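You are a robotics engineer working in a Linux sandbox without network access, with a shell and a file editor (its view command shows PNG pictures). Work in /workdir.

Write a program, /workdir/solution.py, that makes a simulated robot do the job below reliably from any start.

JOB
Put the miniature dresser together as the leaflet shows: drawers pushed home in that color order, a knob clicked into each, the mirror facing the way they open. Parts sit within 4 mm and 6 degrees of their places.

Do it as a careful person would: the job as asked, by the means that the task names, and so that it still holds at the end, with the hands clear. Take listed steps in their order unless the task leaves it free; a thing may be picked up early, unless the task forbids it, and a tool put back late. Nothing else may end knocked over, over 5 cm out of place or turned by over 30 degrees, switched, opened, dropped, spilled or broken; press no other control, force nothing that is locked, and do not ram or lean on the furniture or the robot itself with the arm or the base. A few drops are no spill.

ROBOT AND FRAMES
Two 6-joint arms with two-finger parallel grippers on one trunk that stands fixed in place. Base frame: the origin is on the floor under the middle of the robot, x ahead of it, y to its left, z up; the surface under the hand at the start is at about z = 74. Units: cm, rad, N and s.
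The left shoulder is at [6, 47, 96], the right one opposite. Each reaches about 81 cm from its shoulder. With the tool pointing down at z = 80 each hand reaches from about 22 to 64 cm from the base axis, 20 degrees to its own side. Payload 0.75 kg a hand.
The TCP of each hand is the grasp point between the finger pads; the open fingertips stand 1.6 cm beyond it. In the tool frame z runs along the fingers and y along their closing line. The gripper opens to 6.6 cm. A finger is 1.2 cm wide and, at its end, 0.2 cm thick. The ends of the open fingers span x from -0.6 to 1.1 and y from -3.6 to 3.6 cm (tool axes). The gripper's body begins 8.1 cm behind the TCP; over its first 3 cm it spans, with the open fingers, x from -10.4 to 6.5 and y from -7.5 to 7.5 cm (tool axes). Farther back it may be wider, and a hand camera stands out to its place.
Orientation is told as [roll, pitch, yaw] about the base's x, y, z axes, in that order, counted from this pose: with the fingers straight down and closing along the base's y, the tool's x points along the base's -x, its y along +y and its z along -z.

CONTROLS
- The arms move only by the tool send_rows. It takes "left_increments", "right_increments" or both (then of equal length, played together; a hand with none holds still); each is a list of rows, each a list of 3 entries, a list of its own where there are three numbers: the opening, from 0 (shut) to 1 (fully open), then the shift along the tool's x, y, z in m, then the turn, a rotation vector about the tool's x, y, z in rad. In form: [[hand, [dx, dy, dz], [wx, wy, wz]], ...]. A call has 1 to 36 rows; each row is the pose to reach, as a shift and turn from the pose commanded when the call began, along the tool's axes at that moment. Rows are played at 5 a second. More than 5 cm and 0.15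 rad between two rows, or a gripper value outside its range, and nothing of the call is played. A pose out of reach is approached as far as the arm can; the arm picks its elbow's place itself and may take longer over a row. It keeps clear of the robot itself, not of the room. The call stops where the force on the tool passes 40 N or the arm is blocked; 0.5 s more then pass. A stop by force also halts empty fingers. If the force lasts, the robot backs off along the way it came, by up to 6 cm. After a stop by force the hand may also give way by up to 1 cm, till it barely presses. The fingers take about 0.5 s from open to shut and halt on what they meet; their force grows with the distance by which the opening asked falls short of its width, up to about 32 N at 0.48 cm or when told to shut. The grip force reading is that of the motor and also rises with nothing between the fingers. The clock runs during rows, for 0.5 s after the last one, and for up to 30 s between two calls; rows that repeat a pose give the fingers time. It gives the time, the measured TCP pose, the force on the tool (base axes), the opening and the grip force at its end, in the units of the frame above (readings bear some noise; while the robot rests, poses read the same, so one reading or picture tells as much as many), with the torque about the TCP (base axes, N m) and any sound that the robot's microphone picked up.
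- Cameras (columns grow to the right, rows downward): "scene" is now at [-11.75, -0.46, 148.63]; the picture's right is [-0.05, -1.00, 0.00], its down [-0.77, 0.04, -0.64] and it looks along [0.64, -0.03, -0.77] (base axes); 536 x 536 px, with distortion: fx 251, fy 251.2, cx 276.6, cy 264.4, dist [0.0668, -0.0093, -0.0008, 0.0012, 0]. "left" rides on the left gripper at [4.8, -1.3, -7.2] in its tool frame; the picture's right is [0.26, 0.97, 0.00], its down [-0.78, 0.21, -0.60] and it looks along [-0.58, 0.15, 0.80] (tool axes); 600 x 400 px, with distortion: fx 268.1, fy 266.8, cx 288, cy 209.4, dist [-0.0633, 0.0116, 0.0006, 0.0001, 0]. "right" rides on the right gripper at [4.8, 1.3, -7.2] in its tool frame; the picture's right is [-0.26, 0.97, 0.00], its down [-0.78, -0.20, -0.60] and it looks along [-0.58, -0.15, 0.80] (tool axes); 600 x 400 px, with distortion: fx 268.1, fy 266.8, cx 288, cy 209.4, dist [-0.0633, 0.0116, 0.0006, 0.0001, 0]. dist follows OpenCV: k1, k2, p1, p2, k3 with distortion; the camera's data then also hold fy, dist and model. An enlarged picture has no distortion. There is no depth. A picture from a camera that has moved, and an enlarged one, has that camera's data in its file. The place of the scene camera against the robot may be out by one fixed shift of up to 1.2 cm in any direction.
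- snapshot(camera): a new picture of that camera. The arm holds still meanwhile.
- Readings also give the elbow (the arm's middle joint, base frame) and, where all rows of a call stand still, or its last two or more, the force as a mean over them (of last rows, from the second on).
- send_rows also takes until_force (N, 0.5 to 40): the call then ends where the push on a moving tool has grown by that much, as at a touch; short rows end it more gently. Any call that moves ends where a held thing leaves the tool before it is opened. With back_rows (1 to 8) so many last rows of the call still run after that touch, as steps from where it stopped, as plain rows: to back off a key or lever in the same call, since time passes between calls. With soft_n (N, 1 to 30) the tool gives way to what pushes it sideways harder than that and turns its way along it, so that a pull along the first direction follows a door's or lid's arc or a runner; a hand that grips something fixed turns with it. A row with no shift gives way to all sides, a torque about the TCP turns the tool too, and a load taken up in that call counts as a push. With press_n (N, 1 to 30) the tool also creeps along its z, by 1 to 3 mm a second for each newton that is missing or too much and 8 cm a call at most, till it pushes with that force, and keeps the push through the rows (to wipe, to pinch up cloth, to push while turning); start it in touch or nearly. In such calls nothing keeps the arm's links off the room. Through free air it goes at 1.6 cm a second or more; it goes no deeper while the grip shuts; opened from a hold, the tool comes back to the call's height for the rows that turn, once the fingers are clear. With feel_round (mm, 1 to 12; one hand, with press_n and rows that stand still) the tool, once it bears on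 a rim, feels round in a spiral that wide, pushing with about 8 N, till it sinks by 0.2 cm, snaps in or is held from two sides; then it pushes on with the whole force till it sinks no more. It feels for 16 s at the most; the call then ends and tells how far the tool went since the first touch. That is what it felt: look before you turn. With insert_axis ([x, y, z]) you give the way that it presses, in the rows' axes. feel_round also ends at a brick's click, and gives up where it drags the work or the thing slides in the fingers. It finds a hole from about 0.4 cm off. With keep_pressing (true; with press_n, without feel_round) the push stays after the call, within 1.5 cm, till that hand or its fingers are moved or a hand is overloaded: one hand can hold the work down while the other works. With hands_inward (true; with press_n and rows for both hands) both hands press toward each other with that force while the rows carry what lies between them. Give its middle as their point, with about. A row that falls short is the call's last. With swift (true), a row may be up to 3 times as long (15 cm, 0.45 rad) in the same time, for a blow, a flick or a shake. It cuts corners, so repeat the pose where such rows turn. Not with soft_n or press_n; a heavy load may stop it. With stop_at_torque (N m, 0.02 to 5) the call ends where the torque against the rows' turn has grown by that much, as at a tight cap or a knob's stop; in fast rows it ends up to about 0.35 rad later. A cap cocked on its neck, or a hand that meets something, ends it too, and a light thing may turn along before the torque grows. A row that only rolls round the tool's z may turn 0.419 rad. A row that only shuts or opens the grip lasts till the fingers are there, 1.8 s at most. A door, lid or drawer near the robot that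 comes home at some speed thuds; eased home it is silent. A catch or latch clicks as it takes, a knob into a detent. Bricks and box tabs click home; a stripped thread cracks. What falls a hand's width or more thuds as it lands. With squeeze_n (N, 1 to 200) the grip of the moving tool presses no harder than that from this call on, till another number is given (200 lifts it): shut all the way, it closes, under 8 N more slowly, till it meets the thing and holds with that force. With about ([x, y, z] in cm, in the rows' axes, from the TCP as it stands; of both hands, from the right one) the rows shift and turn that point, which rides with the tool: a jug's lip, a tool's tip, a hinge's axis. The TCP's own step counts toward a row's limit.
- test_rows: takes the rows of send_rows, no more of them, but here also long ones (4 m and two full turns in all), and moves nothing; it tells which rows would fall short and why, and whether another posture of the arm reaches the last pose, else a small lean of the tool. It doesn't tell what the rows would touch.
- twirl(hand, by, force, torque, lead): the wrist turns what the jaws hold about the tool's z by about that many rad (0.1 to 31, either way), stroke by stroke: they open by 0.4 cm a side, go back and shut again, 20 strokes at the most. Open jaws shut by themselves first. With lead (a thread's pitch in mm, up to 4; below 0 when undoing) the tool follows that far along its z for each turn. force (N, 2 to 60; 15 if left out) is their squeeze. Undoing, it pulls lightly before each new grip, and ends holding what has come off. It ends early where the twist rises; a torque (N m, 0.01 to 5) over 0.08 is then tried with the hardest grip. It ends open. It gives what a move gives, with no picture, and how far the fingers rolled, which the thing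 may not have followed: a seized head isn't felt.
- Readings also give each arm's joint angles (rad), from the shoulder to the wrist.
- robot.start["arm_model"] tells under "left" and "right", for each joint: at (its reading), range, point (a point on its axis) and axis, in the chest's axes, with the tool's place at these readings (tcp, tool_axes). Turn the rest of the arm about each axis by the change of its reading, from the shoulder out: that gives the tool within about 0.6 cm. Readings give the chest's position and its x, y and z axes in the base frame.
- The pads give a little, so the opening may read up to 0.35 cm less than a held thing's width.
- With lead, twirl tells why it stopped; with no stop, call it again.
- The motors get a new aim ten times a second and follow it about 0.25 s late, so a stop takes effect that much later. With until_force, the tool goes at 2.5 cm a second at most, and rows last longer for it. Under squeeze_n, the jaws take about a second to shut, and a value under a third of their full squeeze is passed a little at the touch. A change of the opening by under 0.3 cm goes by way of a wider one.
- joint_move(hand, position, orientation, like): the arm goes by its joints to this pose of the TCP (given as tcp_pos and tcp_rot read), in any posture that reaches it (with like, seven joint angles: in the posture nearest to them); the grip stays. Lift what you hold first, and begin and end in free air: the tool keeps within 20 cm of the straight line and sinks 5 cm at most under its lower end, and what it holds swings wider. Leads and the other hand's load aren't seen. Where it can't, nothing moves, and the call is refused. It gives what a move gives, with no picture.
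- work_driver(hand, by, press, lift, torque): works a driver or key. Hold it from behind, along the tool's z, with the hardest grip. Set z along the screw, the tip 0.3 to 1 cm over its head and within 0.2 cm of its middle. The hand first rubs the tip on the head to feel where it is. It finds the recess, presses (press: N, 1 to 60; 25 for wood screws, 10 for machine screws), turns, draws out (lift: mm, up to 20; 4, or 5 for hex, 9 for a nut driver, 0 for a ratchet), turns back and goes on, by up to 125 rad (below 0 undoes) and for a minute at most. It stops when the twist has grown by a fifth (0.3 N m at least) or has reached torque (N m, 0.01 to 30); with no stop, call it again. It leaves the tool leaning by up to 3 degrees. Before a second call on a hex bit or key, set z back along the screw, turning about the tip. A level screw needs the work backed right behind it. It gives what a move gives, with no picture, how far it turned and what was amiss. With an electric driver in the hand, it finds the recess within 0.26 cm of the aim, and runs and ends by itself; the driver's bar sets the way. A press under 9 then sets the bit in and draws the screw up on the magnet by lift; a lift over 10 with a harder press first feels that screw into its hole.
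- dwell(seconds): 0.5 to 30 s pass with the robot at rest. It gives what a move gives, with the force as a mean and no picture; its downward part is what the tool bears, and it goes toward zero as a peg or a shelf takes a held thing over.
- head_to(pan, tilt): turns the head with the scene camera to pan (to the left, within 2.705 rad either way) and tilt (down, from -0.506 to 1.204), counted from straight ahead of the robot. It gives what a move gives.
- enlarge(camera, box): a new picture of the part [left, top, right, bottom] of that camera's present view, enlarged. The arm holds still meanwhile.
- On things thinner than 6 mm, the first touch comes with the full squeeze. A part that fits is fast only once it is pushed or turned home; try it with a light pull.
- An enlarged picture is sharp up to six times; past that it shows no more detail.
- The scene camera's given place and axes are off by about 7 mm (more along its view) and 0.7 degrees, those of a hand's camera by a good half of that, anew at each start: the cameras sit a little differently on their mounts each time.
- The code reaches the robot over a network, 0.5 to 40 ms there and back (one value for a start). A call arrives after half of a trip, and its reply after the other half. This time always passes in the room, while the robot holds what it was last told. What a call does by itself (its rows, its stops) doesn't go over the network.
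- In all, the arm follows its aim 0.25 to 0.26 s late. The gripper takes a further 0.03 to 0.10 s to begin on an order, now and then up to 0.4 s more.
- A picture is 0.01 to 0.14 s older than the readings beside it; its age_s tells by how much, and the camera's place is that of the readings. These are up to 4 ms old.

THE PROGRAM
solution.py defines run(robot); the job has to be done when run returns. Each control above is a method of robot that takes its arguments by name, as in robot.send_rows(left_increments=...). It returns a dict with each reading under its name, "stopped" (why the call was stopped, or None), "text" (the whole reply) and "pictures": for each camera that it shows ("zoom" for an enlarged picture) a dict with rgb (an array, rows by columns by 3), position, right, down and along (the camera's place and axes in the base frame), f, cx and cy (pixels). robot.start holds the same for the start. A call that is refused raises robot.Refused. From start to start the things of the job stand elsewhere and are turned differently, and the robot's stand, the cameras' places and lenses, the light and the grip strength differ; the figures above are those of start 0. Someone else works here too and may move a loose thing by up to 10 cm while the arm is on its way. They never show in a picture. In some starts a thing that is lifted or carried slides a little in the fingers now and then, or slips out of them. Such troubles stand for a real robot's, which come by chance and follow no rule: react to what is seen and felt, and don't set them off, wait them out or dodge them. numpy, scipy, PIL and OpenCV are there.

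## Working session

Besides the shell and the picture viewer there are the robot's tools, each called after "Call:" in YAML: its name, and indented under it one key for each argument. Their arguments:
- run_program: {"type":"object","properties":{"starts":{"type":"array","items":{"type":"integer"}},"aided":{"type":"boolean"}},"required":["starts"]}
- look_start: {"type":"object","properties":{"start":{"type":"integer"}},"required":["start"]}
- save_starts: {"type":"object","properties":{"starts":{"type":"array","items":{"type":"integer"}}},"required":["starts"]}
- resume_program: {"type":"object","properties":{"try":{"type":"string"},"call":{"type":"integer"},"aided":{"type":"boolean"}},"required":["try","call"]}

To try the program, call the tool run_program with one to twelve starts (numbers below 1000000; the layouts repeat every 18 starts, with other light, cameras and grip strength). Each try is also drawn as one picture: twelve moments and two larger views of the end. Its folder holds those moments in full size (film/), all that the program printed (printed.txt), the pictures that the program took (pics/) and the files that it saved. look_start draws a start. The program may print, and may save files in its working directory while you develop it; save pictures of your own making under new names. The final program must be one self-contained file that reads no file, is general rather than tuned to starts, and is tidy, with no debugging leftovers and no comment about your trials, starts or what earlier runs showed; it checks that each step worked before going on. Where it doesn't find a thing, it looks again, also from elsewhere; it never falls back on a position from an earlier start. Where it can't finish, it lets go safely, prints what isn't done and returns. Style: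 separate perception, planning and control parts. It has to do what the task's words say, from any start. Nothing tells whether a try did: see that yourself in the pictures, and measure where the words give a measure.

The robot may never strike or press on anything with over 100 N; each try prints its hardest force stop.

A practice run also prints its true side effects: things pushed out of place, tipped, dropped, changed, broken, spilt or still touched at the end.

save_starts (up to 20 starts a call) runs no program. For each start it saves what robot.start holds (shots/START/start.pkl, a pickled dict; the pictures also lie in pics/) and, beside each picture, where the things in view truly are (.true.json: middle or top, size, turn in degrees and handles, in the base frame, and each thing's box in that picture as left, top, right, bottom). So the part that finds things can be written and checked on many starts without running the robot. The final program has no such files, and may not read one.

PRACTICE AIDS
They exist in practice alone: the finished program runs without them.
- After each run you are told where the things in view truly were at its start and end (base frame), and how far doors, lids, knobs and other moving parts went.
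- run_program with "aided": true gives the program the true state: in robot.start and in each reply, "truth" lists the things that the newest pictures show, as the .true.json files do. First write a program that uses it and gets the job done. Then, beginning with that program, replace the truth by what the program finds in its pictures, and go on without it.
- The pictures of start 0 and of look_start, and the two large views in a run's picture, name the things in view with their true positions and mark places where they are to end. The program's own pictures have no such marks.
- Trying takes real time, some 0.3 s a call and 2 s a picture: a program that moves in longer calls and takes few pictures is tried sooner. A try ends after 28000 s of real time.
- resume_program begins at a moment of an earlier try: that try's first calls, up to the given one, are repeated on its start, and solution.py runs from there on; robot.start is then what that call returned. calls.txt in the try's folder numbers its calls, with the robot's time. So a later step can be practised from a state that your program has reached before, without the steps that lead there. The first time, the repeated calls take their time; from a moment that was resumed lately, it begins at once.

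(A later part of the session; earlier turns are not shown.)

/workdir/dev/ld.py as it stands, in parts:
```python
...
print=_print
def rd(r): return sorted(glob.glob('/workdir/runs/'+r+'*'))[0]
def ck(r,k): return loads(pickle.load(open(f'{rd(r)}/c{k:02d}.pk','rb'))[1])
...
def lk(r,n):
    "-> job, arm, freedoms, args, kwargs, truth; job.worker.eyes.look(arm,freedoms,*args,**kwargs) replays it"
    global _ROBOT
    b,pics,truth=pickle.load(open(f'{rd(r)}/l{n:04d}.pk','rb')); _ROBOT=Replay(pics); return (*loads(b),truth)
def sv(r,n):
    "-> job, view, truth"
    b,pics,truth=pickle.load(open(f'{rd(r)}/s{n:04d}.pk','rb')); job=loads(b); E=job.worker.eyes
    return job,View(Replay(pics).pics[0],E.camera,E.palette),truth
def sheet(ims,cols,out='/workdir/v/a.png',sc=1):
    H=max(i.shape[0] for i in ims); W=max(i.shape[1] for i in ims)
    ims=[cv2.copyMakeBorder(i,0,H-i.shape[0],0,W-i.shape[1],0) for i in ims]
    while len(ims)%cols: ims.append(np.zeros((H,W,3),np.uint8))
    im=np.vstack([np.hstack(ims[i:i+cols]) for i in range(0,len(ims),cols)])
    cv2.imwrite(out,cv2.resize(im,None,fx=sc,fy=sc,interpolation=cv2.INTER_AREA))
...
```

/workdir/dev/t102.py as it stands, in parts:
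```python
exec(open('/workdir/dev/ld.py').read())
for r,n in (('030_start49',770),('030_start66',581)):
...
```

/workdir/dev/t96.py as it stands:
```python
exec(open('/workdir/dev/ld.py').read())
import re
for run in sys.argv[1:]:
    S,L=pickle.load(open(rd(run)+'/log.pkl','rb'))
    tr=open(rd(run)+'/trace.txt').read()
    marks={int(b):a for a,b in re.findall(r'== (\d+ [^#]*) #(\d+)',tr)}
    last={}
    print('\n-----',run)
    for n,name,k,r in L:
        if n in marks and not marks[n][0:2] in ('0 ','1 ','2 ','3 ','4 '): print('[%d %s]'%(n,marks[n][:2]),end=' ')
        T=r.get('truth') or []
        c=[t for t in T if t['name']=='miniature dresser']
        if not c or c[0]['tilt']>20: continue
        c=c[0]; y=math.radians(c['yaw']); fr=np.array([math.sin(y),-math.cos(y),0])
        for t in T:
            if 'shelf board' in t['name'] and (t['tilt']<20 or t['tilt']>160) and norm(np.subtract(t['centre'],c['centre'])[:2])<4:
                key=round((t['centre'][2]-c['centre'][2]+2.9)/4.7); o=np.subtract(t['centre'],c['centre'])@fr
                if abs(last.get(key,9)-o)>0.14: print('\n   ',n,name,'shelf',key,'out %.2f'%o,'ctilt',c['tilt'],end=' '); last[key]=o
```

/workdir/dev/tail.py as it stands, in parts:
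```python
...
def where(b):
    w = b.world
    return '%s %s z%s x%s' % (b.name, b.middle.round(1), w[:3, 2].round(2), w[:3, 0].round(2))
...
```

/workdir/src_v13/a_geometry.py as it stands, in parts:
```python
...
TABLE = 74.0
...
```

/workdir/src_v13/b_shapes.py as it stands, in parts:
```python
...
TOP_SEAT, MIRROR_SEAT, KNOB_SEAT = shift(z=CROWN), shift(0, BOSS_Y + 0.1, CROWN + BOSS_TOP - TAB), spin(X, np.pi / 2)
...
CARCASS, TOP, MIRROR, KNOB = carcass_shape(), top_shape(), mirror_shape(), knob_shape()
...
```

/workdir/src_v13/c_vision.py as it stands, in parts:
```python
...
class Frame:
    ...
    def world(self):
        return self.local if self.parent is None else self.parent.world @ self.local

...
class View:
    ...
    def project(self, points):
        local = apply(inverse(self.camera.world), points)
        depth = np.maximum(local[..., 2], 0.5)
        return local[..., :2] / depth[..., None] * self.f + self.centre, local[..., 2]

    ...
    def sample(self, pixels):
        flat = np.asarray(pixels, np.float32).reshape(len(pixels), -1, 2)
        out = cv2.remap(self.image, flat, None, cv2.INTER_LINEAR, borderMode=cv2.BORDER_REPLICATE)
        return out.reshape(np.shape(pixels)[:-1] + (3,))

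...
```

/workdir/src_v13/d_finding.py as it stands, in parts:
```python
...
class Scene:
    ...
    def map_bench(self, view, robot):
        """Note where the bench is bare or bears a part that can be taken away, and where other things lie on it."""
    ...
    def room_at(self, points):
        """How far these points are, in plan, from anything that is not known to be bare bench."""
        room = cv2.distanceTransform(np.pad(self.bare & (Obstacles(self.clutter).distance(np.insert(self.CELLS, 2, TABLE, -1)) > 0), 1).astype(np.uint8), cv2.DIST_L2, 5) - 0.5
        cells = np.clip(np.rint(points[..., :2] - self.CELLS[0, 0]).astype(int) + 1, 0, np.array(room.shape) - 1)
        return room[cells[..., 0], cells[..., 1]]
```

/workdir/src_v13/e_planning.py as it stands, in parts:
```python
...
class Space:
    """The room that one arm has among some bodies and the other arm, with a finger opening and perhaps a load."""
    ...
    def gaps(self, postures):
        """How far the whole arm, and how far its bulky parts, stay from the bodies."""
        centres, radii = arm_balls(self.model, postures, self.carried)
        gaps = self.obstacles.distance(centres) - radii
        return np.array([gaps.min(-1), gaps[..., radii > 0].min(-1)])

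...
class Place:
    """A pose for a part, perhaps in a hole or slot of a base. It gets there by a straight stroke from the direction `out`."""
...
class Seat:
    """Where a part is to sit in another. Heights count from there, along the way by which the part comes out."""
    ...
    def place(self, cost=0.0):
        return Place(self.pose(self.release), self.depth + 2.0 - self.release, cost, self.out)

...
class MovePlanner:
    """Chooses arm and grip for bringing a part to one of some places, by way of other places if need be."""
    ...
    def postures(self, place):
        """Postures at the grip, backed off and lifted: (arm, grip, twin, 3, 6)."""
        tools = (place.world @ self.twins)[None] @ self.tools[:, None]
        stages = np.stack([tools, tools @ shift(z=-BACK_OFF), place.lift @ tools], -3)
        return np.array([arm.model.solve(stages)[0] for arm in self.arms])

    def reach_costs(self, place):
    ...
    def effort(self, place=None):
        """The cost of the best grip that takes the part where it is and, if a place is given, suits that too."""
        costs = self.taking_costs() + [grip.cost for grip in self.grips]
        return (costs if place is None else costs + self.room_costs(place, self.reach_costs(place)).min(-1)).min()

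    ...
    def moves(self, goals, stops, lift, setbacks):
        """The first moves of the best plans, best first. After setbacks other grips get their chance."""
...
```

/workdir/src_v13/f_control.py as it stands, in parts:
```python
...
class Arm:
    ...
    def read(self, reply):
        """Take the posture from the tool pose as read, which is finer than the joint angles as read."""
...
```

View /workdir/v/a.png

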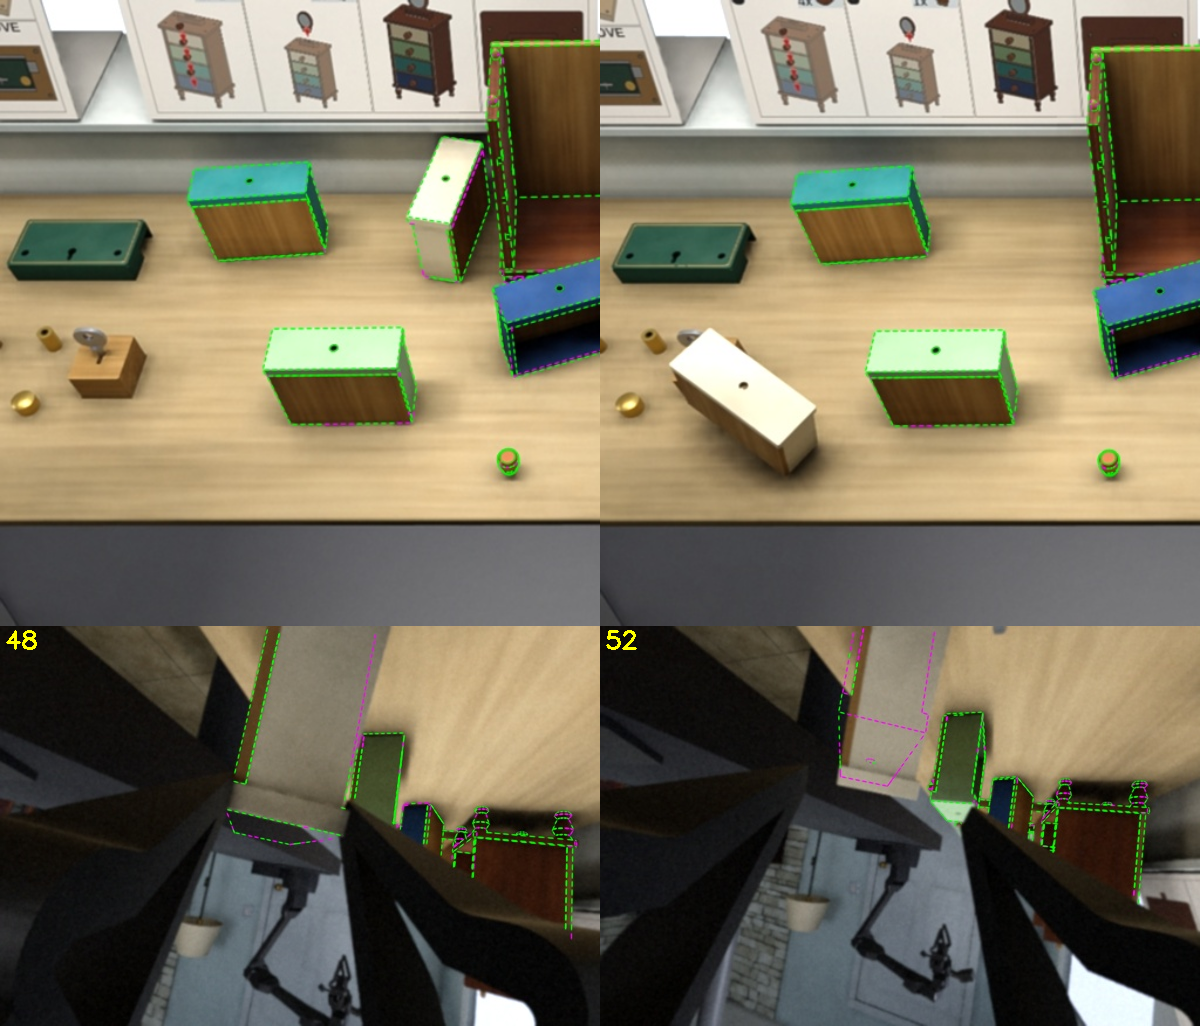

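```bash
cd /workdir; cat src/d_finding.py
```

```text
# ======================================================================================
# Perception: colours, and finding the parts
# ======================================================================================

class Palette:
    """Tells how much a colour looks like a material, with the bench top as the white balance."""

    BENCH_RGB = np.array([170.0, 152.0, 105.0])
    # For each material: (log brightness, log red/green, log green/blue) from dark to bright, and the two spreads.
    TONES = {
        BENCH: ([(4.3, 0.14, 0.42), (4.9, 0.11, 0.35), (5.15, 0.10, 0.33)], (0.025, 0.04)),
        MAHOGANY: ([(2.6, 0.7, 0.4), (3.4, 0.62, 0.59), (4.0, 0.48, 0.44), (4.55, 0.38, 0.3)], (0.06, 0.11)),
        OAK: ([(3.1, 0.4, 0.72), (4.0, 0.34, 0.79), (4.8, 0.22, 0.54), (5.1, 0.19, 0.5)], (0.035, 0.07)),
        COPPER: ([(2.4, 0.36, 0.1), (2.8, 0.72, 0.32), (3.2, 0.82, 0.64), (3.5, 0.71, 0.84), (3.9, 0.62, 0.77), (4.45, 0.47, 0.53),
                  (5.2, 0.39, 0.44)], (0.05, 0.11)),
        CREAM: ([(3.6, 0.05, 0.16), (4.2, 0.07, 0.26), (5.4, 0.03, 0.21), (5.7, 0.02, 0.16)], (0.025, 0.04)),
        GREEN: ([(3.3, -0.26, 0.46), (4.3, -0.22, 0.42), (5.4, -0.2, 0.27)], (0.035, 0.06)),
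        TEAL: ([(2.7, -0.75, 0.1), (3.8, -1.0, 0.14), (5.0, -0.82, 0.05)], (0.14, 0.06)),
        BLUE: ([(2.5, -0.2, -0.3), (3.4, -0.44, -0.39), (4.8, -0.45, -0.36)], (0.06, 0.06)),
        ROBOT: ([(2.3, 0.0, 0.07), (4.3, 0.0, 0.07)], (0.07, 0.1)),
        HOLE: ([(2.2, 0.4, 0.15), (3.9, 0.2, 0.3)], (0.5, 0.5)),
        GLASS: ([(4.3, 0.08, 0.32), (5.2, 0.0, 0.18)], (0.06, 0.1)),
        STEEL: ([(2.7, 0.05, 0.4), (5.3, 0.15, 0.4)], (0.2, 0.3)),
        UNKNOWN: ([(2.0, 0.0, 0.0), (6.0, 0.0, 0.0)], (9.0, 9.0)),
    }
    LEVELS = np.arange(2.0, 6.0, 0.05)

    def __init__(self, bench_rgb):
        self.gain = (self.BENCH_RGB / bench_rgb).astype(np.float32)
        self.table = np.zeros((len(self.TONES), len(self.LEVELS), 5), np.float32)
        for material, (knots, spreads) in self.TONES.items():
            levels, reds, greens = np.array(knots).T
            grain = 1.5 / np.exp(self.LEVELS)
            beyond = (self.LEVELS - np.clip(self.LEVELS, levels[0], levels[-1])) / 0.15
            self.table[material] = np.c_[np.interp(self.LEVELS, levels, reds), np.interp(self.LEVELS, levels, greens),
                                         np.hypot(spreads[0], grain), np.hypot(spreads[1], grain), beyond ** 2]

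    def likeness(self, colours, material, tolerance=1.0):
        logs = np.log(colours * self.gain + 8)
        level = np.clip((logs.mean(-1) - self.LEVELS[0]) / 0.05, 0, len(self.LEVELS) - 1).astype(int)
        red, green, red_spread, green_spread, beyond = np.moveaxis(self.table[material, level], -1, 0)
        miss = ((logs[..., 0] - logs[..., 1] - red) / red_spread) ** 2 + ((logs[..., 1] - logs[..., 2] - green) / green_spread) ** 2
        clipped = colours.max(-1) > 246
        miss = np.where(clipped, miss / 6, miss) + np.where(clipped & (material == CREAM), 0, beyond)
        return np.exp(-0.25 * np.maximum(miss / tolerance ** 2 - 2, 0))

    @classmethod
    def of_bench(cls, colours):
        """The palette for a set of colours of which the bench top makes up the largest part."""
        logs = np.log(colours + 8) @ np.array([[1, -1, 0], [0, 1, -1], [0.1, 0.1, 0.1]]).T
        logs, colours = (values[(logs[:, 0] > -0.05) & (logs[:, 1] > 0.1)] for values in (logs, colours))
        if len(logs) < 40:
            return None
        near = np.linalg.norm(logs[::len(logs) // 200 + 1, None] - logs, axis=2) < 0.06
        return cls(np.median(colours[near[near.sum(1).argmax()]], 0))


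def pixel_grid(low, high, step):
    return np.stack(np.meshgrid(np.arange(low[0], high[0], step), np.arange(low[1], high[1], step)), -1).astype(float)


def stitch(pictures):
    """One wide picture from enlarged pictures of the same camera."""
    f = pictures[0]["f"]
    corners = np.array([(np.array([(0, 0), p["rgb"].shape[1::-1]]) - (p["cx"], p["cy"])) * f / p["f"] for p in pictures])
    low, high = np.ceil([corners[:, 0, 0].min(), corners[:, 0, 1].max()]), np.floor([corners[:, 1, 0].max(), corners[:, 1, 1].min()])
    width, height = (high - low).astype(int)
    nearest = np.abs(np.arange(width)[:, None] + low[0] - corners[:, :, 0].mean(1)).argmin(1)
    rgb = np.zeros((height, width, 3), np.uint8)
    for k, p in enumerate(pictures):
        scale = p["f"] / f
        warp = np.c_[np.eye(2) * scale, (low + 0.5) * scale + (p["cx"] - 0.5, p["cy"] - 0.5)]
        tile = cv2.warpAffine(np.asarray(p["rgb"]), warp, (width, height), flags=cv2.INTER_CUBIC | cv2.WARP_INVERSE_MAP, borderMode=cv2.BORDER_REPLICATE)
        rgb[:, nearest == k] = tile[:, nearest == k]
    return {"rgb": rgb, "f": f, "cx": -low[0], "cy": -low[1]}


def resting(shape, up, yaw, spot, level=TABLE):
    """The pose of a shape that rests with its own direction `up` upward and its middle over the spot."""
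    rotation = turn(Z * yaw) @ frame(up, X if abs(up[0]) < 0.5 else Y)[:3, :3].T
    middle = rotation @ shape.centre
    return pose(rotation, (spot[0] - middle[0], spot[1] - middle[1], level - (shape.hull @ rotation[2]).min()))


def settled(shape, world):
    """Where a part comes to rest that is let go at this pose: a knob tips onto its side."""
    if shape is not KNOB:
        return world
    return resting(KNOB, KNOB.stances[2][0], heading(world[:, 2]) - np.pi / 2, apply(world, KNOB.centre))


def holder_places(holder):
    return [holder.world @ shift(x, y, HOLDER_HEIGHT) for x, y in HOLDER_HOLES]


def rack_slots(shape):
    """Where the mirror or the shelves stand in the rack, in its frame."""
    upright = shift(z=RACK_HEIGHT - SLOT_DEPTH) @ spin(Z, -np.pi / 2)
    if shape is MIRROR:
        return [shift(RACK_SLOTS[0], 0, 0.05) @ upright]
    return [shift(x, 0, DEPTH / 2) @ upright @ spin(X, -np.pi / 2) for x in RACK_SLOTS[1:]]


def sliding(node, shifts, yaw, slack=0.02, lean=0.0):
    """The freedom of a thing that rests on the bench. The standing carcass is set upright; if touched, it may lean."""
    world, jumps = node.world, [(0, 0, 0, 0, 0, way * 3.6 * yaw) for way in (-1, 1)]
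    if node.shape is not CARCASS or world[2, 2] < 0.995:
        return Freedom(node, (shifts, shifts, slack), (5 * slack, 5 * slack, yaw), jumps=jumps)
    node.put(resting(CARCASS, Z, heading(world[:, 0]), world[:2, 3]))
    return Freedom(node, (shifts, shifts, slack), (5 * slack + lean, 5 * slack + lean / 2, yaw), node.world, apply(node.world, (0, LEG_Y, 0)), jumps=jumps)


def coverage(view, body, scenery, tolerance=1.4):
    """How well the colours suit a body's visible faces, and what share of the body is in sight."""
    pixels, depths = view.project(apply(body.world, body.shape.hull))
    if depths.min() < 1:
        pixels = np.array([(0, 0), view.size])
    low, high = pixels.min(0), pixels.max(0)
    grid = pixel_grid(low, high, max(1.0, math.sqrt(np.prod(high - low) / 500))).reshape(-1, 2)
    eye, rays = view.camera.world[:3, 3], view.rays(grid)
    distance, owner, material, _ = cast(eye, rays, [body])
    whole = (owner == 0).sum()
    shown = np.flatnonzero((owner == 0) & view.inside(grid))
    shown = shown[cast(eye, rays[shown], [other for other in scenery if other is not body])[0] > distance[shown] - 0.05]
    if len(shown) < 8:
        return 0.0, 0.0
    colours = view.sample(grid[shown, None])[:, 0]
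    return float(np.average(view.palette.likeness(colours, material[shown], tolerance), weights=lit(colours))), len(shown) / whole


def quality(fit, *bodies, tolerance=1.4):
    """From 0 to 1: how well edges and colours bear fitted bodies out, in the views that show enough of them."""
    scores, weights = [], []
    for view, body in itertools.product(fit.views, bodies):
        (edges, strokes), (colours, shown) = fit.match(body, view), coverage(view, body, fit.scenery, tolerance)
        if strokes > 2.5 and shown > 0.12:
            scores.append(edges * (0.45 + 0.55 * colours))
            weights.append(strokes * shown)
    return float(np.average(scores, weights=weights)) if scores else None


class Search:
    """Looks in one view for parts whose place is not known, among the things that are.

    `closer` gives an enlarged view of some points. What looks like a small part is judged in that.
    """

    FAINT, FAIR, SURE = 0.45, 0.62, 0.7

    def __init__(self, view, scenery, closer=None):
        self.view, self.scenery, self.closer = view, scenery, closer

    def seeds(self, shape, count):
        """Pixels over the bench with much of a shape's colour that no known thing accounts for."""
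        view, stride = self.view, 3
        grid = pixel_grid((0, 0), view.size // stride, 1) * stride + (stride - 1) / 2
        evidence = np.max([view.material_map(stride, paint) for paint in shape.paints], 0)
        evidence = evidence * (1 - view.material_map(stride, BENCH) * (view.small(stride).max(2) < 246))
        spots = view.on_level(grid.reshape(-1, 2), TABLE + min(shape.radius / 2, 7))
        ends = {body.shape: body.world[0, 3] for body in self.scenery}
        allowed = (view.on_level(grid.reshape(-1, 2), TABLE)[:, 0] > ends[WORKTOP]) & (spots[:, 0] < ends.get(SILL, 68) + 2) & (np.abs(spots[:, 1]) < 62)
        evidence = evidence * (allowed.reshape(evidence.shape) & (evidence > 0.2))
        ids, eye = np.flatnonzero(evidence), view.camera.world[:3, 3]
        expected = cast(eye, view.rays(grid.reshape(-1, 2)[ids]), self.scenery)[2]
        suits = view.palette.likeness(view.small(stride).reshape(-1, 3)[ids], expected, 1.4)
        evidence.flat[ids] *= np.where(np.isin(expected, (UNKNOWN, BENCH)), 1, 1 - suits)
        if not evidence.any():
            return
        size = shape.radius * view.f / np.median(np.linalg.norm(spots[evidence.ravel() > 0] - eye, axis=1)) / stride
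        density = cv2.GaussianBlur(evidence, (0, 0), 0.45 * size)
        if shape.radius < 3:
            density -= cv2.GaussianBlur(evidence, (0, 0), 1.6 * size)
        for _ in range(count):
            row, column = np.unravel_index(density.argmax(), density.shape)
            if density[row, column] < 0.04:
                return
            yield grid[row, column]
            cv2.circle(density, (int(column), int(row)), int(0.9 * size) + 1, 0, -1)

    def levels(self, shape, seed):
        """The heights that a shape seen at this pixel may rest on."""
        eye = self.view.camera.world[:3, 3]
        rays = self.view.rays(seed + pixel_grid((-1, -1), (2, 2), 1).reshape(-1, 2) * 0.4 * shape.radius * self.view.f / (eye[2] - TABLE))
        distance, owner, material, normal = cast(eye, rays, self.scenery)
        heights = np.round(eye[2] + rays[:, 2] * distance, 1)[(normal[:, 2] > 0.95) & ~np.isin(material, (ROBOT, UNKNOWN, BENCH))]
        return sorted({TABLE, *(height for height in heights if (np.abs(heights - height) < 0.2).sum() > 4)})

    def poses(self, shape, seed, stances):
        """Every resting pose that puts the shape's middle on this pixel, and a knob's places in the holder."""
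        for (up, period), level in itertools.product(stances, self.levels(shape, seed)):
            height = apply(resting(shape, up, 0, (0, 0), level), shape.centre)[2]
            spot = self.view.on_level(seed, height)[0]
            for yaw in range(0, max(period, 1), 15 if shape.radius > 3 else 30):
                yield resting(shape, up, math.radians(yaw), spot, level)
        for holder in (body for body in self.scenery if shape is KNOB and body.shape is HOLDER):
            for place in holder_places(holder):
                if norm(self.view.on_level(seed, place[2, 3] + 1)[0] - place[:3, 3]) < 2.5:
                    yield place

    def plausible(self, part):
        """A factor for a fitted pose: lower where it overlaps another thing, higher in a hole of the holder."""
        others = [body for body in self.scenery if body.shape.pieces[0].material != ROBOT]
        for holder in (body for body in others if part.shape is KNOB and body.shape is HOLDER):
            if part.world[2, 2] > 0.9 and min(norm(place[:3, 3] - part.world[:3, 3]) for place in holder_places(holder)) < 0.3:
                return 1.1
        depth = Obstacles(others).distance(apply(part.world, np.vstack([part.shape.hull, part.shape.centre]))).min()
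        return 1.0 if depth > -0.3 else 0.8

    def best(self, part, poses, riders=(), fits=6, extra=()):
        """Sweep the view from each pose, fit the likeliest ones, leave the part at the best and give its quality."""
        view, bodies, trials = self.view, [part, *riders], []
        scenery = self.scenery + bodies
        for candidate in poses:
            part.put(candidate)
            size = part.shape.radius * view.f / norm(part.middle - view.camera.world[:3, 3])
            outlines = [o for o in (Outline(view, body, scenery, 70) for body in bodies) if len(o.edge) > 3]
            for score, step in sweep(outlines, 0.6 * size + 4, int(np.clip(size / 20, 1, 4)), 2) if outlines else ():
                pixel = view.project(part.middle)[0] + step
                trials.append((score, shift(*(view.on_level(pixel, part.middle[2])[0] - part.middle)) @ candidate, size))
        best = (0.0, part.world)
        for _, candidate, size in sorted(trials, key=lambda trial: -trial[0])[:fits]:
            part.put(candidate)
            reach = int(np.clip(size / 7, 4, 18))
            fit = Fit([view], bodies, [sliding(part, 0.12 * part.shape.radius, 9), *extra], scenery).run((reach, max(4, reach // 2)))
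            scores = [score for body in bodies if (score := quality(fit, body)) is not None]
            score = np.mean(scores or 0.0) * self.plausible(part)
            best = max(best, (score, part.world), key=lambda entry: entry[0])
            fit.set(0 * fit.values)
        part.put(best[1])
        return best[0]

    def confirm(self, part):
        """The quality of the best pose, about where the part is now, in an enlarged view."""
        closer = Search(self.closer(part.middle + 4 * np.vstack([np.eye(3), -np.eye(3)])), self.scenery)
        return closer.best(part, [part.world, *closer.poses(part.shape, closer.view.project(part.middle)[0], part.shape.stances)])

    def find(self, part, riders=(), unusual=False):
        """Put the part where the view shows it best; the quality of that, or 0 if it is not to be seen."""
        shape, best = part.shape, (0.0, part.world)
        stances = shape.stances if unusual else shape.stances[:shape.usual]
        for seed in self.seeds(shape, 4):
            score = self.best(part, self.poses(shape, seed, stances), riders, 5 + len(stances))
            if shape.radius < 3 and self.FAINT < score < self.SURE + 0.12:
                score = self.confirm(part)
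            best = max(best, (score, part.world), key=lambda entry: entry[0])
            if score > self.SURE:
                break
        part.put(best[1])
        return best[0]


CLUTTER_HEIGHT = 7.5
HOME = 0.25  # a part that is nearer to its seat than this counts as seated


class Scene:
    """What is known of the things on the bench. Only the things listed in `known` have a place."""

    CELLS = np.stack(np.meshgrid(np.arange(12.5, 68), np.arange(-59.5, 60), indexing="ij"), -1)

    def __init__(self):
        self.bench, self.sill, self.rack, self.holder, self.carcass, self.top, self.mirror = (
            Frame(shift(16, 0, TABLE), None, shape) for shape in (WORKTOP, SILL, RACK, HOLDER, CARCASS, TOP, MIRROR))
        self.shelves = [Frame(np.eye(4), None, SHELF) for _ in GROOVES]
        self.drawers = [Frame(np.eye(4), None, shape) for shape in DRAWERS]
        self.knobs = [Frame(np.eye(4), None, KNOB) for _ in DRAWERS]
        self.parts = [*self.drawers, self.carcass, self.top, self.holder, *self.shelves, self.mirror, *self.knobs]
        self.bays = dict(zip(self.shelves + self.drawers, SHELF_SEATS + DRAWER_SEATS))
        self.known = [self.bench]
        self.bare, self.cluttered = np.zeros((2, *self.CELLS.shape[:2]), bool)
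        self.clutter = []

    def loose(self):
        """The known things that neither a hand nor the carcass holds."""
        return [part for part in self.parts if part in self.known and part.parent is None]

    def solids(self):
        """All that a hand has to keep off."""
        return self.known + self.clutter + [Frame(LEAFLETS_ON_SILL, self.sill, LEAFLETS)] * (self.sill in self.known)

    def family(self, part):
        return [body for body in self.known if body.under(part)]

    def anchors(self):
        return [body for body in self.known if body not in (self.bench, self.sill)]

    def forget(self, part):
        """The part is not where it was thought to be. What was fitted into it is kept with it."""
        part.attach(None)
        self.known = [body for body in self.known if not body.under(part)]

    def remember(self, part):
        self.known += [body for body in self.parts if body.under(part) and body not in self.known]

    def find_rack(self, view, robot):
        """The rack with the shelves and the mirror in it; it also gives a first measure of the camera's place."""
        riders = [self.mirror, *self.shelves]
        for rider, slot in zip(riders, rack_slots(MIRROR) + rack_slots(SHELF)):
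            rider.parent, rider.local = self.rack, slot
        search = Search(view, self.known + robot)
        for yaws, seed in itertools.product(((0,), range(0, 360, 15)), list(search.seeds(RACK, 5))):
            poses = [resting(RACK, Z, math.radians(yaw), view.on_level(seed, TABLE + 3)[0]) for yaw in yaws]
            if search.best(self.rack, poses, riders, 4, [Freedom(view.camera, 1, 0.7)]) > Search.FAIR:
                self.known += [self.rack, *riders, self.sill]
                self.adjust(view, robot, (14, 7))
                return True
        return False

    def adjust(self, view, robot, reaches=()):
        """Fit the scene camera's place and all resting things together."""
        bodies = self.anchors()
        freedoms = [Freedom(view.camera, 1, 0.7)] + [sliding(body, 1, 2) for body in bodies if body.parent is None]
        Fit([view], bodies, freedoms, self.known + robot).run(reaches).polish()
        self.bench.put(shift(self.rack.middle[0] - EDGE_BEFORE_RACK, 0, TABLE))
        self.sill.put(shift(self.rack.middle[0] + SILL_BEHIND_RACK, self.rack.middle[1], TABLE))

    def check(self, view, robot):
        """Follow the loose parts that have shifted a little, and forget those that the view shows to be gone."""
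        for part in self.loose():
            scenery, bodies = self.known + robot, self.family(part)
            if coverage(view, part, [body for body in scenery if not body.under(part)])[1] < 0.3:
                continue
            fit = Fit([view], bodies, [sliding(part, 0.3, 2, 0.03)], scenery).solve()
            score = quality(fit, *bodies)
            if score is None or score < Search.FAIR - 0.1:
                fit.set(0 * fit.values)
                if score is not None:
                    self.forget(part)

    def home(self, part):
        """Whether a shelf or a drawer is all the way in the carcass."""
        return part.under(self.carcass) and self.bays[part][1, 3] - part.local[1, 3] < HOME

    def check_front(self, view, robot):
        """Note the shelves and drawers that have slid out of the standing carcass, from the top down."""
        carcass, scenery = self.carcass, self.known + robot
        Fit([view], [body for body in (carcass, self.top) if body.under(carcass)], [sliding(carcass, 0.2, 1)], scenery).solve()
        for part in sorted(filter(self.home, self.bays), key=lambda part: -part.local[2, 3]):
            bay, best = self.bays[part], (0.0, 0.0)
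            for height in (0.1, 0.6, 1.2, 1.9, 2.6, 3.3):
                part.local = bay @ shift(y=-height)
                freedom = Freedom(part, (0.05, 0.25, 0.02), (0.1, 0.1, 0.7), carcass.world)
                edges, strokes = Fit([view], self.family(part), [freedom], scenery).solve().match()
                best = max(best, (edges - 0.06 * height, bay[1, 3] - part.local[1, 3]))
                if strokes < 6 or edges > 0.85:
                    break
            part.local = bay @ shift(y=-best[1] * (strokes >= 6 and best[1] > HOME))

    def missing(self):
        return [part for part in self.parts if part not in self.known and part.parent is None]

    def search(self, view, robot, closer, unusual=False):
        """Look for the missing parts; those in front first, as they hide the others."""
        for needed in (Search.SURE, Search.FAIR):
            hopeless = set()
            for part in self.missing():
                if part.shape not in hopeless and (needed == Search.SURE or part.shape.radius > 3):
                    before, riders = part.world, [body for body in self.parts if body is not part and body.under(part)]
                    if Search(view, self.known + robot, closer).find(part, riders, unusual) > needed:
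                        self.remember(part)
                    else:
                        part.put(before)
                        hopeless.add(part.shape)

    def open_spots(self):
        """Points just over the bench where a small part could lie."""
        spots = np.insert(self.CELLS[::2, ::2].reshape(-1, 2), 2, TABLE + 1.2, 1)
        across = self.CELLS[0, self.bare.mean(0) > 0.2, 1]
        spots = spots[(spots[:, 0] > self.bench.world[0, 3]) & (spots[:, 1] > across.min()) & (spots[:, 1] < across.max())]
        return spots[Obstacles([body for body in self.solids() if body is not self.bench]).distance(spots) > 0.9]

    def in_sight(self, eye, spots):
        return cast(eye, unit(spots - eye), self.known)[0] > np.linalg.norm(spots - eye, axis=1)

    def map_bench(self, view, robot):
        """Note where the bench is bare or bears a part that can be taken away, and where other things lie on it."""
        points, grid = np.insert(self.CELLS, 2, TABLE, -1), self.bare.shape
        pixels, eye = view.project(points)[0], view.camera.world[:3, 3]
        open_bench = (cast(eye, unit(points - eye).reshape(-1, 3), self.known + robot)[2] == BENCH).reshape(grid)
        shown = cv2.erode((open_bench & view.inside(pixels)).astype(np.uint8), np.ones((3, 3))).astype(bool)
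        colours = view.sample(pixels)
        wooden = view.palette.likeness(colours, BENCH, 2.5) > 0.4
        logs, bright = np.log(colours + 8), (colours * view.palette.gain / Palette.BENCH_RGB).mean(-1) > 0.55
        counted = (shown & wooden & bright).astype(np.float32)[..., None]
        miss = logs - cv2.blur(logs * counted, (15, 15)) / (cv2.blur(counted, (15, 15))[..., None] + 1e-6)
        plain = wooden & (np.abs(miss[..., 0] - miss[..., 2]) < 0.13) & (np.abs(miss.mean(-1)) < 0.2)
        covered = Obstacles([part for part in self.loose() if part is not self.holder]).distance(points + 0.5 * Z) < 2.5
        self.bare |= (shown & wooden) | covered
        front, right = ((self.bare.mean(axis) > 0.3).argmax() + 3 for axis in (1, 0))
        on_bench = (self.CELLS >= self.CELLS[front, right]).all(-1) & (points[..., 0] < self.sill.world[0, 3] - 2)
        self.cluttered = np.where(shown, ~plain & on_bench, self.cluttered) & ~covered
        self.clutter = []
        patches = cv2.morphologyEx(self.cluttered.astype(np.uint8), cv2.MORPH_CLOSE, np.ones((3, 3), np.uint8))
        for column, row, columns, rows, area in cv2.connectedComponentsWithStats(patches)[2][1:]:
            if area > max(5, rows * columns / 5) and min(rows, columns) > 2:
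                patch = block((0, rows), (0, columns), (0, min(CLUTTER_HEIGHT, max(rows, columns))), UNKNOWN)
                self.clutter.append(Frame(shift(*self.CELLS[row, column] - 0.5, TABLE), None, Shape("clutter", [patch])))

    def room_at(self, points):
        """How far these points are, in plan, from anything that is not known to be bare bench."""
        room = cv2.distanceTransform(np.pad(self.bare & (Obstacles(self.clutter).distance(np.insert(self.CELLS, 2, TABLE, -1)) > 0), 1).astype(np.uint8), cv2.DIST_L2, 5) - 0.5
        cells = np.clip(np.rint(points[..., :2] - self.CELLS[0, 0]).astype(int) + 1, 0, np.array(room.shape) - 1)
        return room[cells[..., 0], cells[..., 1]]
```

```bash
cd /workdir; cat > dev/t103.py <<'E'
exec(open('/workdir/dev/ld.py').read())
ims=[]
for r in sys.argv[1:]:
    d=rd(r); n=int(os.path.basename(sorted(glob.glob(d+'/s*.pk'))[1])[1:5])
    job,view,truth=sv(r,n); S=job.scene
    S.map_bench(view,job.worker.eyes.robot_bodies)
    g=np.stack(np.meshgrid(np.arange(67.9,12,-0.25),np.arange(59.9,-60,-0.25),indexing='ij'),-1)
    im=np.clip(view.sample(view.project(np.insert(g,2,TABLE,-1))[0])[...,::-1],0,255).astype(np.uint8).copy()
    room=S.room_at(g)
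    c=np.kron(S.cluttered[::-1,::-1],np.ones((4,4)))>0
    im[c&((np.indices(c.shape).sum(0)%4)==0)]=(0,0,255)
    e=cv2.morphologyEx((room>0.8).astype(np.uint8),cv2.MORPH_GRADIENT,np.ones((2,2)))>0
    im[e]=(255,0,0)
    cv2.putText(im,r,(3,14),0,.5,(0,255,255),1)
    ims.append(im)
sheet(ims,3)
E
OMP_NUM_THREADS=1 python dev/t103.py 030_start41 030_start46 030_start49 030_start55 030_start56 030_start58 030_start59 030_start62 030_start64 030_start65 030_start66 030_start67 029_start36 029_start42 029_start43
```

```text
(no output)
```

View /workdir/v/a.png

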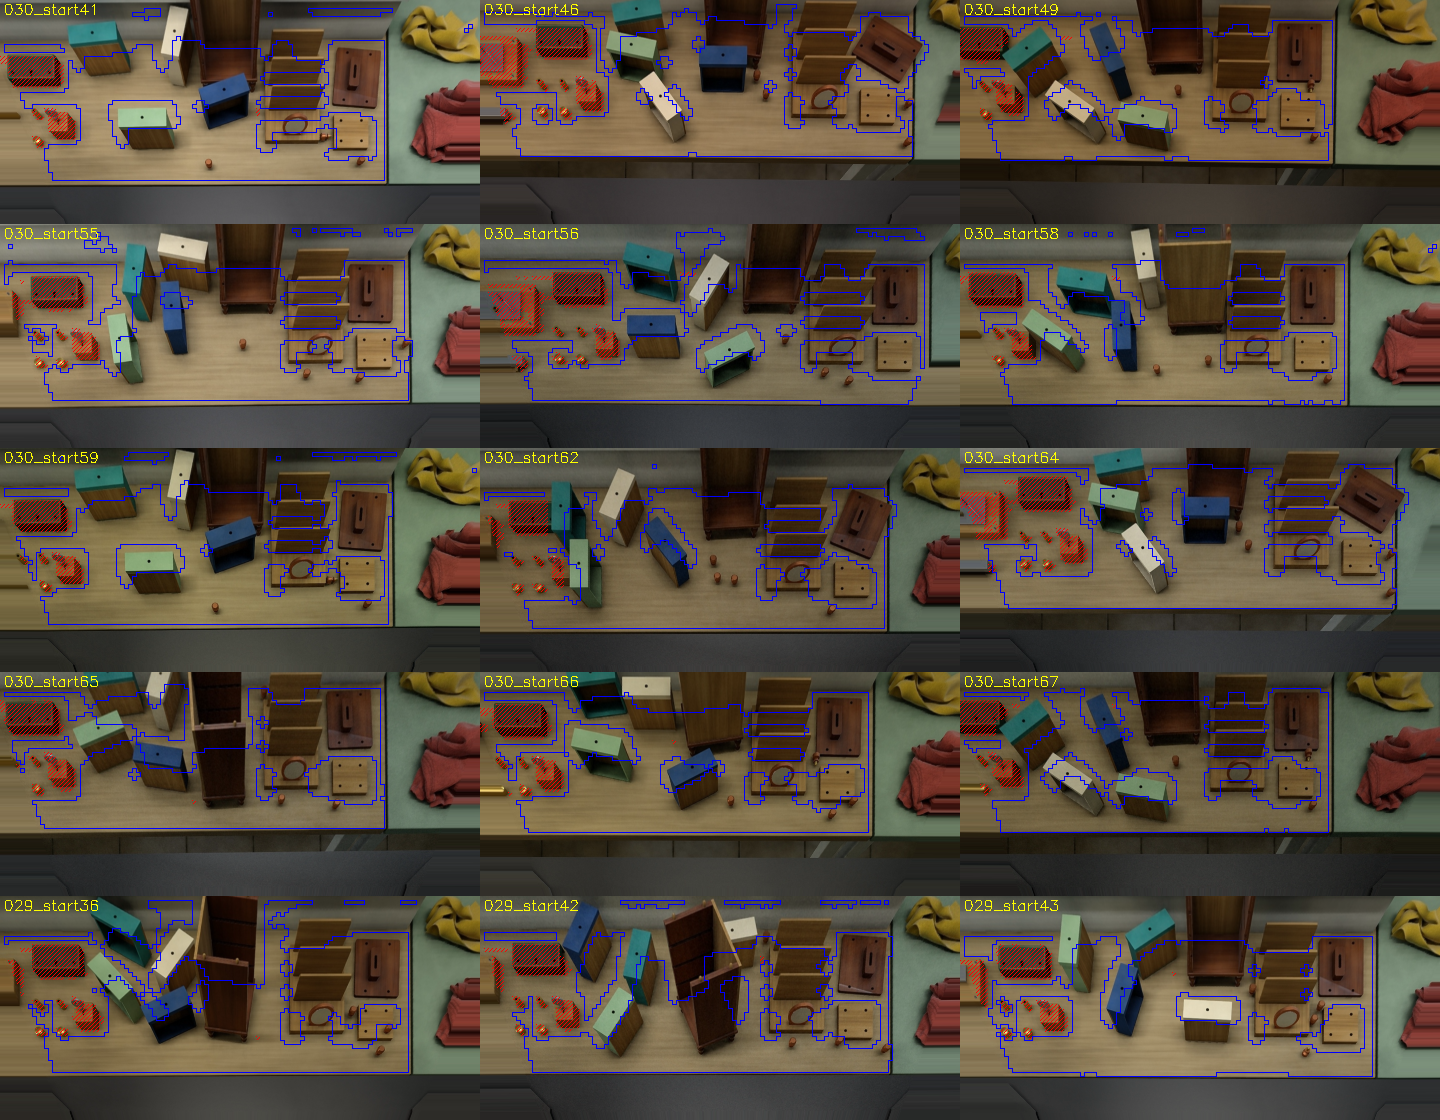

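```bash
cd /workdir; cat > dev/t104.py <<'E'
exec(open('/workdir/dev/ld.py').read())
r='030_start41'
log=pickle.load(open(rd(r)+'/log.pkl','rb'))[1]
for m,name,kw,rep in log:
    if 46<=m<=56:
        print(m,name,rep.get('left_tcp_pos'),rep.get('left_ft_force'),[(t['name'],t['centre'],t['yaw'],t['tilt'],t['size']) for t in rep.get('truth') or () if 'cream' in t['name'] or 'key' in t['name']])
job,arm,fr,a,k,truth=lk(r,48)
S=job.scene
print([(c.world[:2,3],c.shape.high) for c in S.clutter]); print(where(arm.held), arm.tool)
job,view,truth=sv(r,40); print([(t['name'],t['centre'],t['size']) for t in truth if t['centre'][1]>28 and t['centre'][2]<84])
E
OMP_NUM_THREADS=1 python dev/t104.py
```

```text
46 send_rows [47.24, 15.44, 85.52] [-0.8, 0.8, -8.4] [('cream drawer', [51.4, 13.5, 80.1], -12.0, 8, [10.6, 4.0, 8.9]), ('door key', [36.3, 42.5, 77.5], -90.0, 0, [2.6, 1.5, 6.7])]
47 send_rows [32.16, 40.08, 86.87] [-9.2, -0.5, 1.2] [('cream drawer', [29.7, 36.5, 80.3], -120.0, 16, [10.6, 4.0, 8.9]), ('door key', [36.3, 42.5, 77.5], -90.0, 0, [2.6, 1.5, 6.7])]
48 snapshot None None [('cream drawer', [29.7, 36.5, 80.3], -120.0, 16, [10.6, 4.0, 8.9]), ('door key', [36.3, 42.5, 77.5], -90.0, 0, [2.6, 1.5, 6.7])]
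49 send_rows [32.47, 39.33, 85.45] [-3.0, 0.4, 0.4] [('cream drawer', [29.8, 35.8, 79.9], -121.0, 19, [10.6, 4.0, 8.9]), ('door key', [36.3, 42.5, 77.5], -90.0, 0, [2.6, 1.5, 6.7])]
50 send_rows [32.52, 39.38, 85.33] [1.7, 1.2, -1.9] [('cream drawer', [29.8, 35.8, 79.8], -121.0, 19, [10.6, 4.0, 8.9]), ('door key', [36.3, 42.5, 77.5], -90.0, 0, [2.6, 1.5, 6.7])]
51 send_rows [34.48, 42.61, 88.59] [-1.2, -0.7, -5.5] [('cream drawer', [29.8, 35.8, 79.8], -121.0, 19, [10.6, 4.0, 8.9]), ('door key', [36.3, 42.5, 77.5], -90.0, 0, [2.6, 1.5, 6.7])]
52 snapshot None None [('cream drawer', [29.8, 35.8, 79.8], -121.0, 19, [10.6, 4.0, 8.9]), ('door key', [36.3, 42.5, 77.5], -90.0, 0, [2.6, 1.5, 6.7])]
53 send_rows [25.9, 40.98, 110.16] [0.6, 2.1, -5.0] [('cream drawer', [29.8, 35.8, 79.8], -121.0, 19, [10.6, 4.0, 8.9]), ('door key', [36.3, 42.5, 77.5], -90.0, 0, [2.6, 1.5, 6.7])]
54 enlarge None None [('cream drawer', [29.8, 35.8, 79.8], -121.0, 19, [10.6, 4.0, 8.9]), ('door key', [36.3, 42.5, 77.5], -90.0, 0, [2.6, 1.5, 6.7])]
55 enlarge None None [('cream drawer', [29.8, 35.8, 79.8], -121.0, 19, [10.6, 4.0, 8.9]), ('door key', [36.3, 42.5, 77.5], -90.0, 0, [2.6, 1.5, 6.7])]
56 enlarge None None [('cream drawer', [29.8, 35.8, 79.8], -121.0, 19, [10.6, 4.0, 8.9]), ('door key', [36.3, 42.5, 77.5], -90.0, 0, [2.6, 1.5, 6.7])]
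[(array([31., 49.]), array([3., 3., 3.])), (array([33., 41.]), array([ 8. , 11. ,  7.5])), (array([46., 44.]), array([ 8. , 16. ,  7.5]))]
cream [28.4 36.6 81.4] z[ 0.87 -0.5   0.01] x[-0.5  -0.87 -0.  ] [[ 0.36  0.87 -0.35 31.05]
 [ 0.61 -0.5  -0.62 41.24]
 [-0.71  0.01 -0.71 86.42]
 [ 0.    0.    0.    1.  ]]
[('teal drawer', [51.9, 31.5, 78.4], [10.6, 4.0, 8.9]), ('door key', [36.3, 42.5, 77.5], [2.6, 1.5, 6.7])]
```

```bash
cd /workdir; cat > dev/t105.py <<'E'
exec(open('/workdir/dev/ld.py').read())
job=ck('030_start59',51); S=job.scene; W=job.worker
kn=[k for k in S.knobs if k.parent is None][0]
print(where(kn), where(S.carcass), S.rack.middle)
P=MovePlanner(S,W.arms,kn)
pl=Place(kn.world,3.0)
rc=P.reach_costs(pl); post=P.postures(pl)
rows=[]
for a,arm in enumerate(W.arms):
    for g,grip in enumerate(P.grips):
        for t in range(16):
            if np.isfinite(rc[a,g,t]):
                gp=Space(arm.model,P.others,grip.opening).gaps(post[a,g,t])
                tool=kn.world@P.twins[t]@grip.tool
                rows.append((gp.min(),arm.side,tool[:3,2],tool[:3,0],gp.ravel(),rc[a,g,t]))
rows.sort(key=lambda r:-r[0])
for r in rows[:10]: print(r[1:])
print(P.effort())
stops=W.stops(kn); print(len(stops))
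goal=Seat(S.drawers[0],KNOB_SEAT,KNOB).place()
print(P.effort(goal))
import itertools
ms=list(itertools.islice(P.moves([goal],stops,3.0,0),5)); print(len(ms))
E
OMP_NUM_THREADS=1 python dev/t105.py
```

```text
knob [38.1 -3.6 74.8] z[-0.41 -0.91 -0.  ] x[ 0. -0.  1.] carcass [46.3  1.6 85.7] z[0. 0. 1.] x[-0.02 -1.    0.  ] [ 43.59 -14.24  74.8 ]
('right', array([ 0.47,  0.17, -0.87]), array([0.26, 0.91, 0.32]), array([-0.4 ,  2.72,  1.42,  0.27,  3.8 ,  2.75]), np.float64(0.4457553595761765))
('right', array([ 0.47,  0.17, -0.87]), array([0.26, 0.91, 0.32]), array([-0.4 ,  2.72,  1.42,  0.27,  3.8 ,  2.75]), np.float64(0.44575535957617923))
('right', array([ 0.14,  0.31, -0.94]), array([0.38, 0.86, 0.34]), array([-0.63,  0.57, -0.22, -0.63,  0.57, -0.22]), np.float64(0.6919981510568146))
('right', array([ 0.14,  0.31, -0.94]), array([0.38, 0.86, 0.34]), array([-0.63,  0.57, -0.22, -0.63,  0.57, -0.22]), np.float64(0.6919981510568131))
('left', array([ 0.47,  0.17, -0.87]), array([-0.26, -0.91, -0.32]), array([-0.65,  3.15,  1.42, -0.65,  3.15,  1.42]), np.float64(3.0379668196485814))
('left', array([ 0.47,  0.17, -0.87]), array([-0.26, -0.91, -0.32]), array([-0.65,  3.15,  1.42, -0.65,  3.15,  1.42]), np.float64(3.03796681964858))
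('right', array([ 0.47,  0.17, -0.87]), array([-0.26, -0.91, -0.32]), array([-0.65,  3.15,  1.42, -0.65,  3.15,  1.42]), np.float64(0.2979944919925148))
('right', array([ 0.47,  0.17, -0.87]), array([-0.26, -0.91, -0.32]), array([-0.65,  3.15,  1.42, -0.65,  3.15,  1.42]), np.float64(0.2979944919925151))
('right', array([ 0.51,  0.32, -0.8 ]), array([0.18, 0.87, 0.46]), array([-0.65,  0.97,  1.4 , -0.65,  3.24,  1.4 ]), np.float64(1.1015304462111537))
('right', array([ 0.51,  0.32, -0.8 ]), array([0.18, 0.87, 0.46]), array([-0.65,  0.97,  1.4 , -0.65,  3.24,  1.4 ]), np.float64(1.1015304462111566))
inf
74
inf
0
```

```bash
cd /workdir; grep -E "^==|front|^fit|^push|^stand|Not" runs/030_start65/trace.txt | cut -c1-150 | awk '/== 5 stand/{f=1} f' | paste -sd' ' | sed 's/ == /\n== /g; s/real=[0-9]*//g; s/  */ /g'; echo; OMP_NUM_THREADS=1 python dev/t96.py 030_start65 030_start55 | cut -c1-200 | head -50;  grep -E "^==|front|^fit|^push|^stand|Not" runs/030_start55/trace.txt | cut -c1-150 | awk '/== 5 stand/{f=1} f' | paste -sd' ' | sed 's/ == /\n== /g; s/real=[0-9]*//g; s/  */ /g'
```

```text
== 5 stand the carcass up #205 t=320 #257 front []
== 9 fit the top #257 t=392 #274 front [] #307 front []
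== 10 fit the cream drawer #307 t=458 fit the cream drawer: the left arm cannot reach a pose
== 10 fit the cream drawer #317 t=494 c50 #326 front [] #338 front [] #373 front ['shelf 0.58']
== 8 push shelf 3 home #373 t=598 #384 front ['shelf 0.57']
== 8 push shelf 3 home #384 t=623 #395 front ['shelf 0.58']
== 8 push shelf 3 home #395 t=649 #406 front ['shelf 0.57']
== 8 push shelf 3 home #406 t=674 #417 front ['shelf 0.57']
== 11 fit the green drawer #417 t=699 #454 front ['shelf 0.57', 'cream 0.67']
== 10 fit the cream drawer #454 t=774 #467 front ['shelf 0.57']
== 12 fit the teal drawer #467 t=799 #484 front ['shelf 0.57'] #526 front ['shelf 0.57']
== 13 fit the blue drawer #526 t=950 #571 front ['shelf 0.57']
== 14 fit the blue drawer's knob #571 t=1077 #608 front ['shelf 0.57']
== 15 fit the teal drawer's knob #608 t=1133 #664 front ['shelf 0.57']
== 16 fit the green drawer's knob #664 t=1221 #705 front ['shelf 0.57']
== 17 fit the cream drawer's knob #705 t=1295 #752 front ['shelf 0.57']
== 18 fit the mirror #752 t=1373 #779 front ['shelf 0.57'] #785 front ['shelf 0.57'] Not done: push shelf 3 home
== end #785 t=1421 


----- 030_start65
[205 5 ] 
    241 send_rows shelf 0 out 0.40 ctilt 3 
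    241 send_rows shelf 1 out 0.20 ctilt 3 
    241 send_rows shelf 2 out -0.00 ctilt 3 
    244 send_rows shelf 0 out 0.20 ctilt 1 
    244 send_rows shelf 2 out 0.20 ctilt 1 [257 9 ] [307 10] [317 10] [373 8 ] [384 8 ] [395 8 ] [406 8 ] [417 11] 
    445 send_rows shelf 2 out 0.70 ctilt 0 [454 10] [467 12] [526 13] [571 14] 
    598 send_rows shelf 1 out 0.40 ctilt 0 [608 15] [664 16] [705 17] [752 18] 
----- 030_start55
[185 5 ] 
    191 send_rows shelf 0 out 0.30 ctilt 2 
    191 send_rows shelf 1 out 0.20 ctilt 2 
    191 send_rows shelf 2 out 0.10 ctilt 2 [207 9 ] [231 9 ] [268 10] [280 10] 
    297 send_rows shelf 2 out -0.10 ctilt 3 
    300 send_rows shelf 2 out 0.20 ctilt 0 [327 11] 
    356 send_rows shelf 2 out 0.40 ctilt 0 [365 7 ] [376 7 ] [387 7 ] [398 7 ] [409 12] [466 13] [524 14] [562 15] [655 15] [751 8 ] 
    756 send_rows shelf 2 out 0.20 ctilt 0 [762 10] [775 16] [811 17] [845 18] 
== 5 stand the carcass up #185 t=302 #207 front []
== 9 fit the top #207 t=331 #225 front [] fit the top: the top slipped out of the fingers
== 9 fit the top #231 t=375 c50 #240 front [] #268 front []
== 10 fit the cream drawer #268 t=422 fit the cream drawer: the cream and its seat are not where they were thought to be
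== 10 fit the cream drawer #280 t=450 c51 #288 front [] #327 front []
== 11 fit the green drawer #327 t=556 #365 front ['shelf 0.43']
== 7 push shelf 2 home #365 t=628 #376 front ['shelf 0.43']
== 7 push shelf 2 home #376 t=658 #387 front ['shelf 0.45']
== 7 push shelf 2 home #387 t=687 #398 front ['shelf 0.45']
== 7 push shelf 2 home #398 t=716 #409 front ['shelf 0.45']
== 12 fit the teal drawer #409 t=746 #427 front ['shelf 0.45'] #466 front ['shelf 0.45']
== 13 fit the blue drawer #466 t=851 #484 front ['shelf 0.45'] #524 front ['shelf 0.45']
== 14 fit the blue drawer's knob #524 t=960 #562 front ['shelf 0.45']
== 15 fit the teal drawer's knob #562 t=1018 fit the teal drawer's knob: the knob does not go in
== 15 fit the teal drawer's knob #655 t=1157 c52 #666 front ['shelf 0.45'] #751 front ['shelf 0.45', 'shelf 0.33', 'cream 0.25']
== 8 push shelf 3 home #751 t=1294 #762 front ['shelf 0.45', 'cream 0.25']
== 10 fit the cream drawer #762 t=1320 #775 front ['shelf 0.45']
== 16 fit the green drawer's knob #775 t=1348 #811 front ['shelf 0.45']
== 17 fit the cream drawer's knob #811 t=1413 #845 front ['shelf 0.45']
== 18 fit the mirror #845 t=1471 #872 front ['shelf 0.45'] #878 front ['shelf 0.45'] Not done: push shelf 2 home
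== end #878 t=1516 
```

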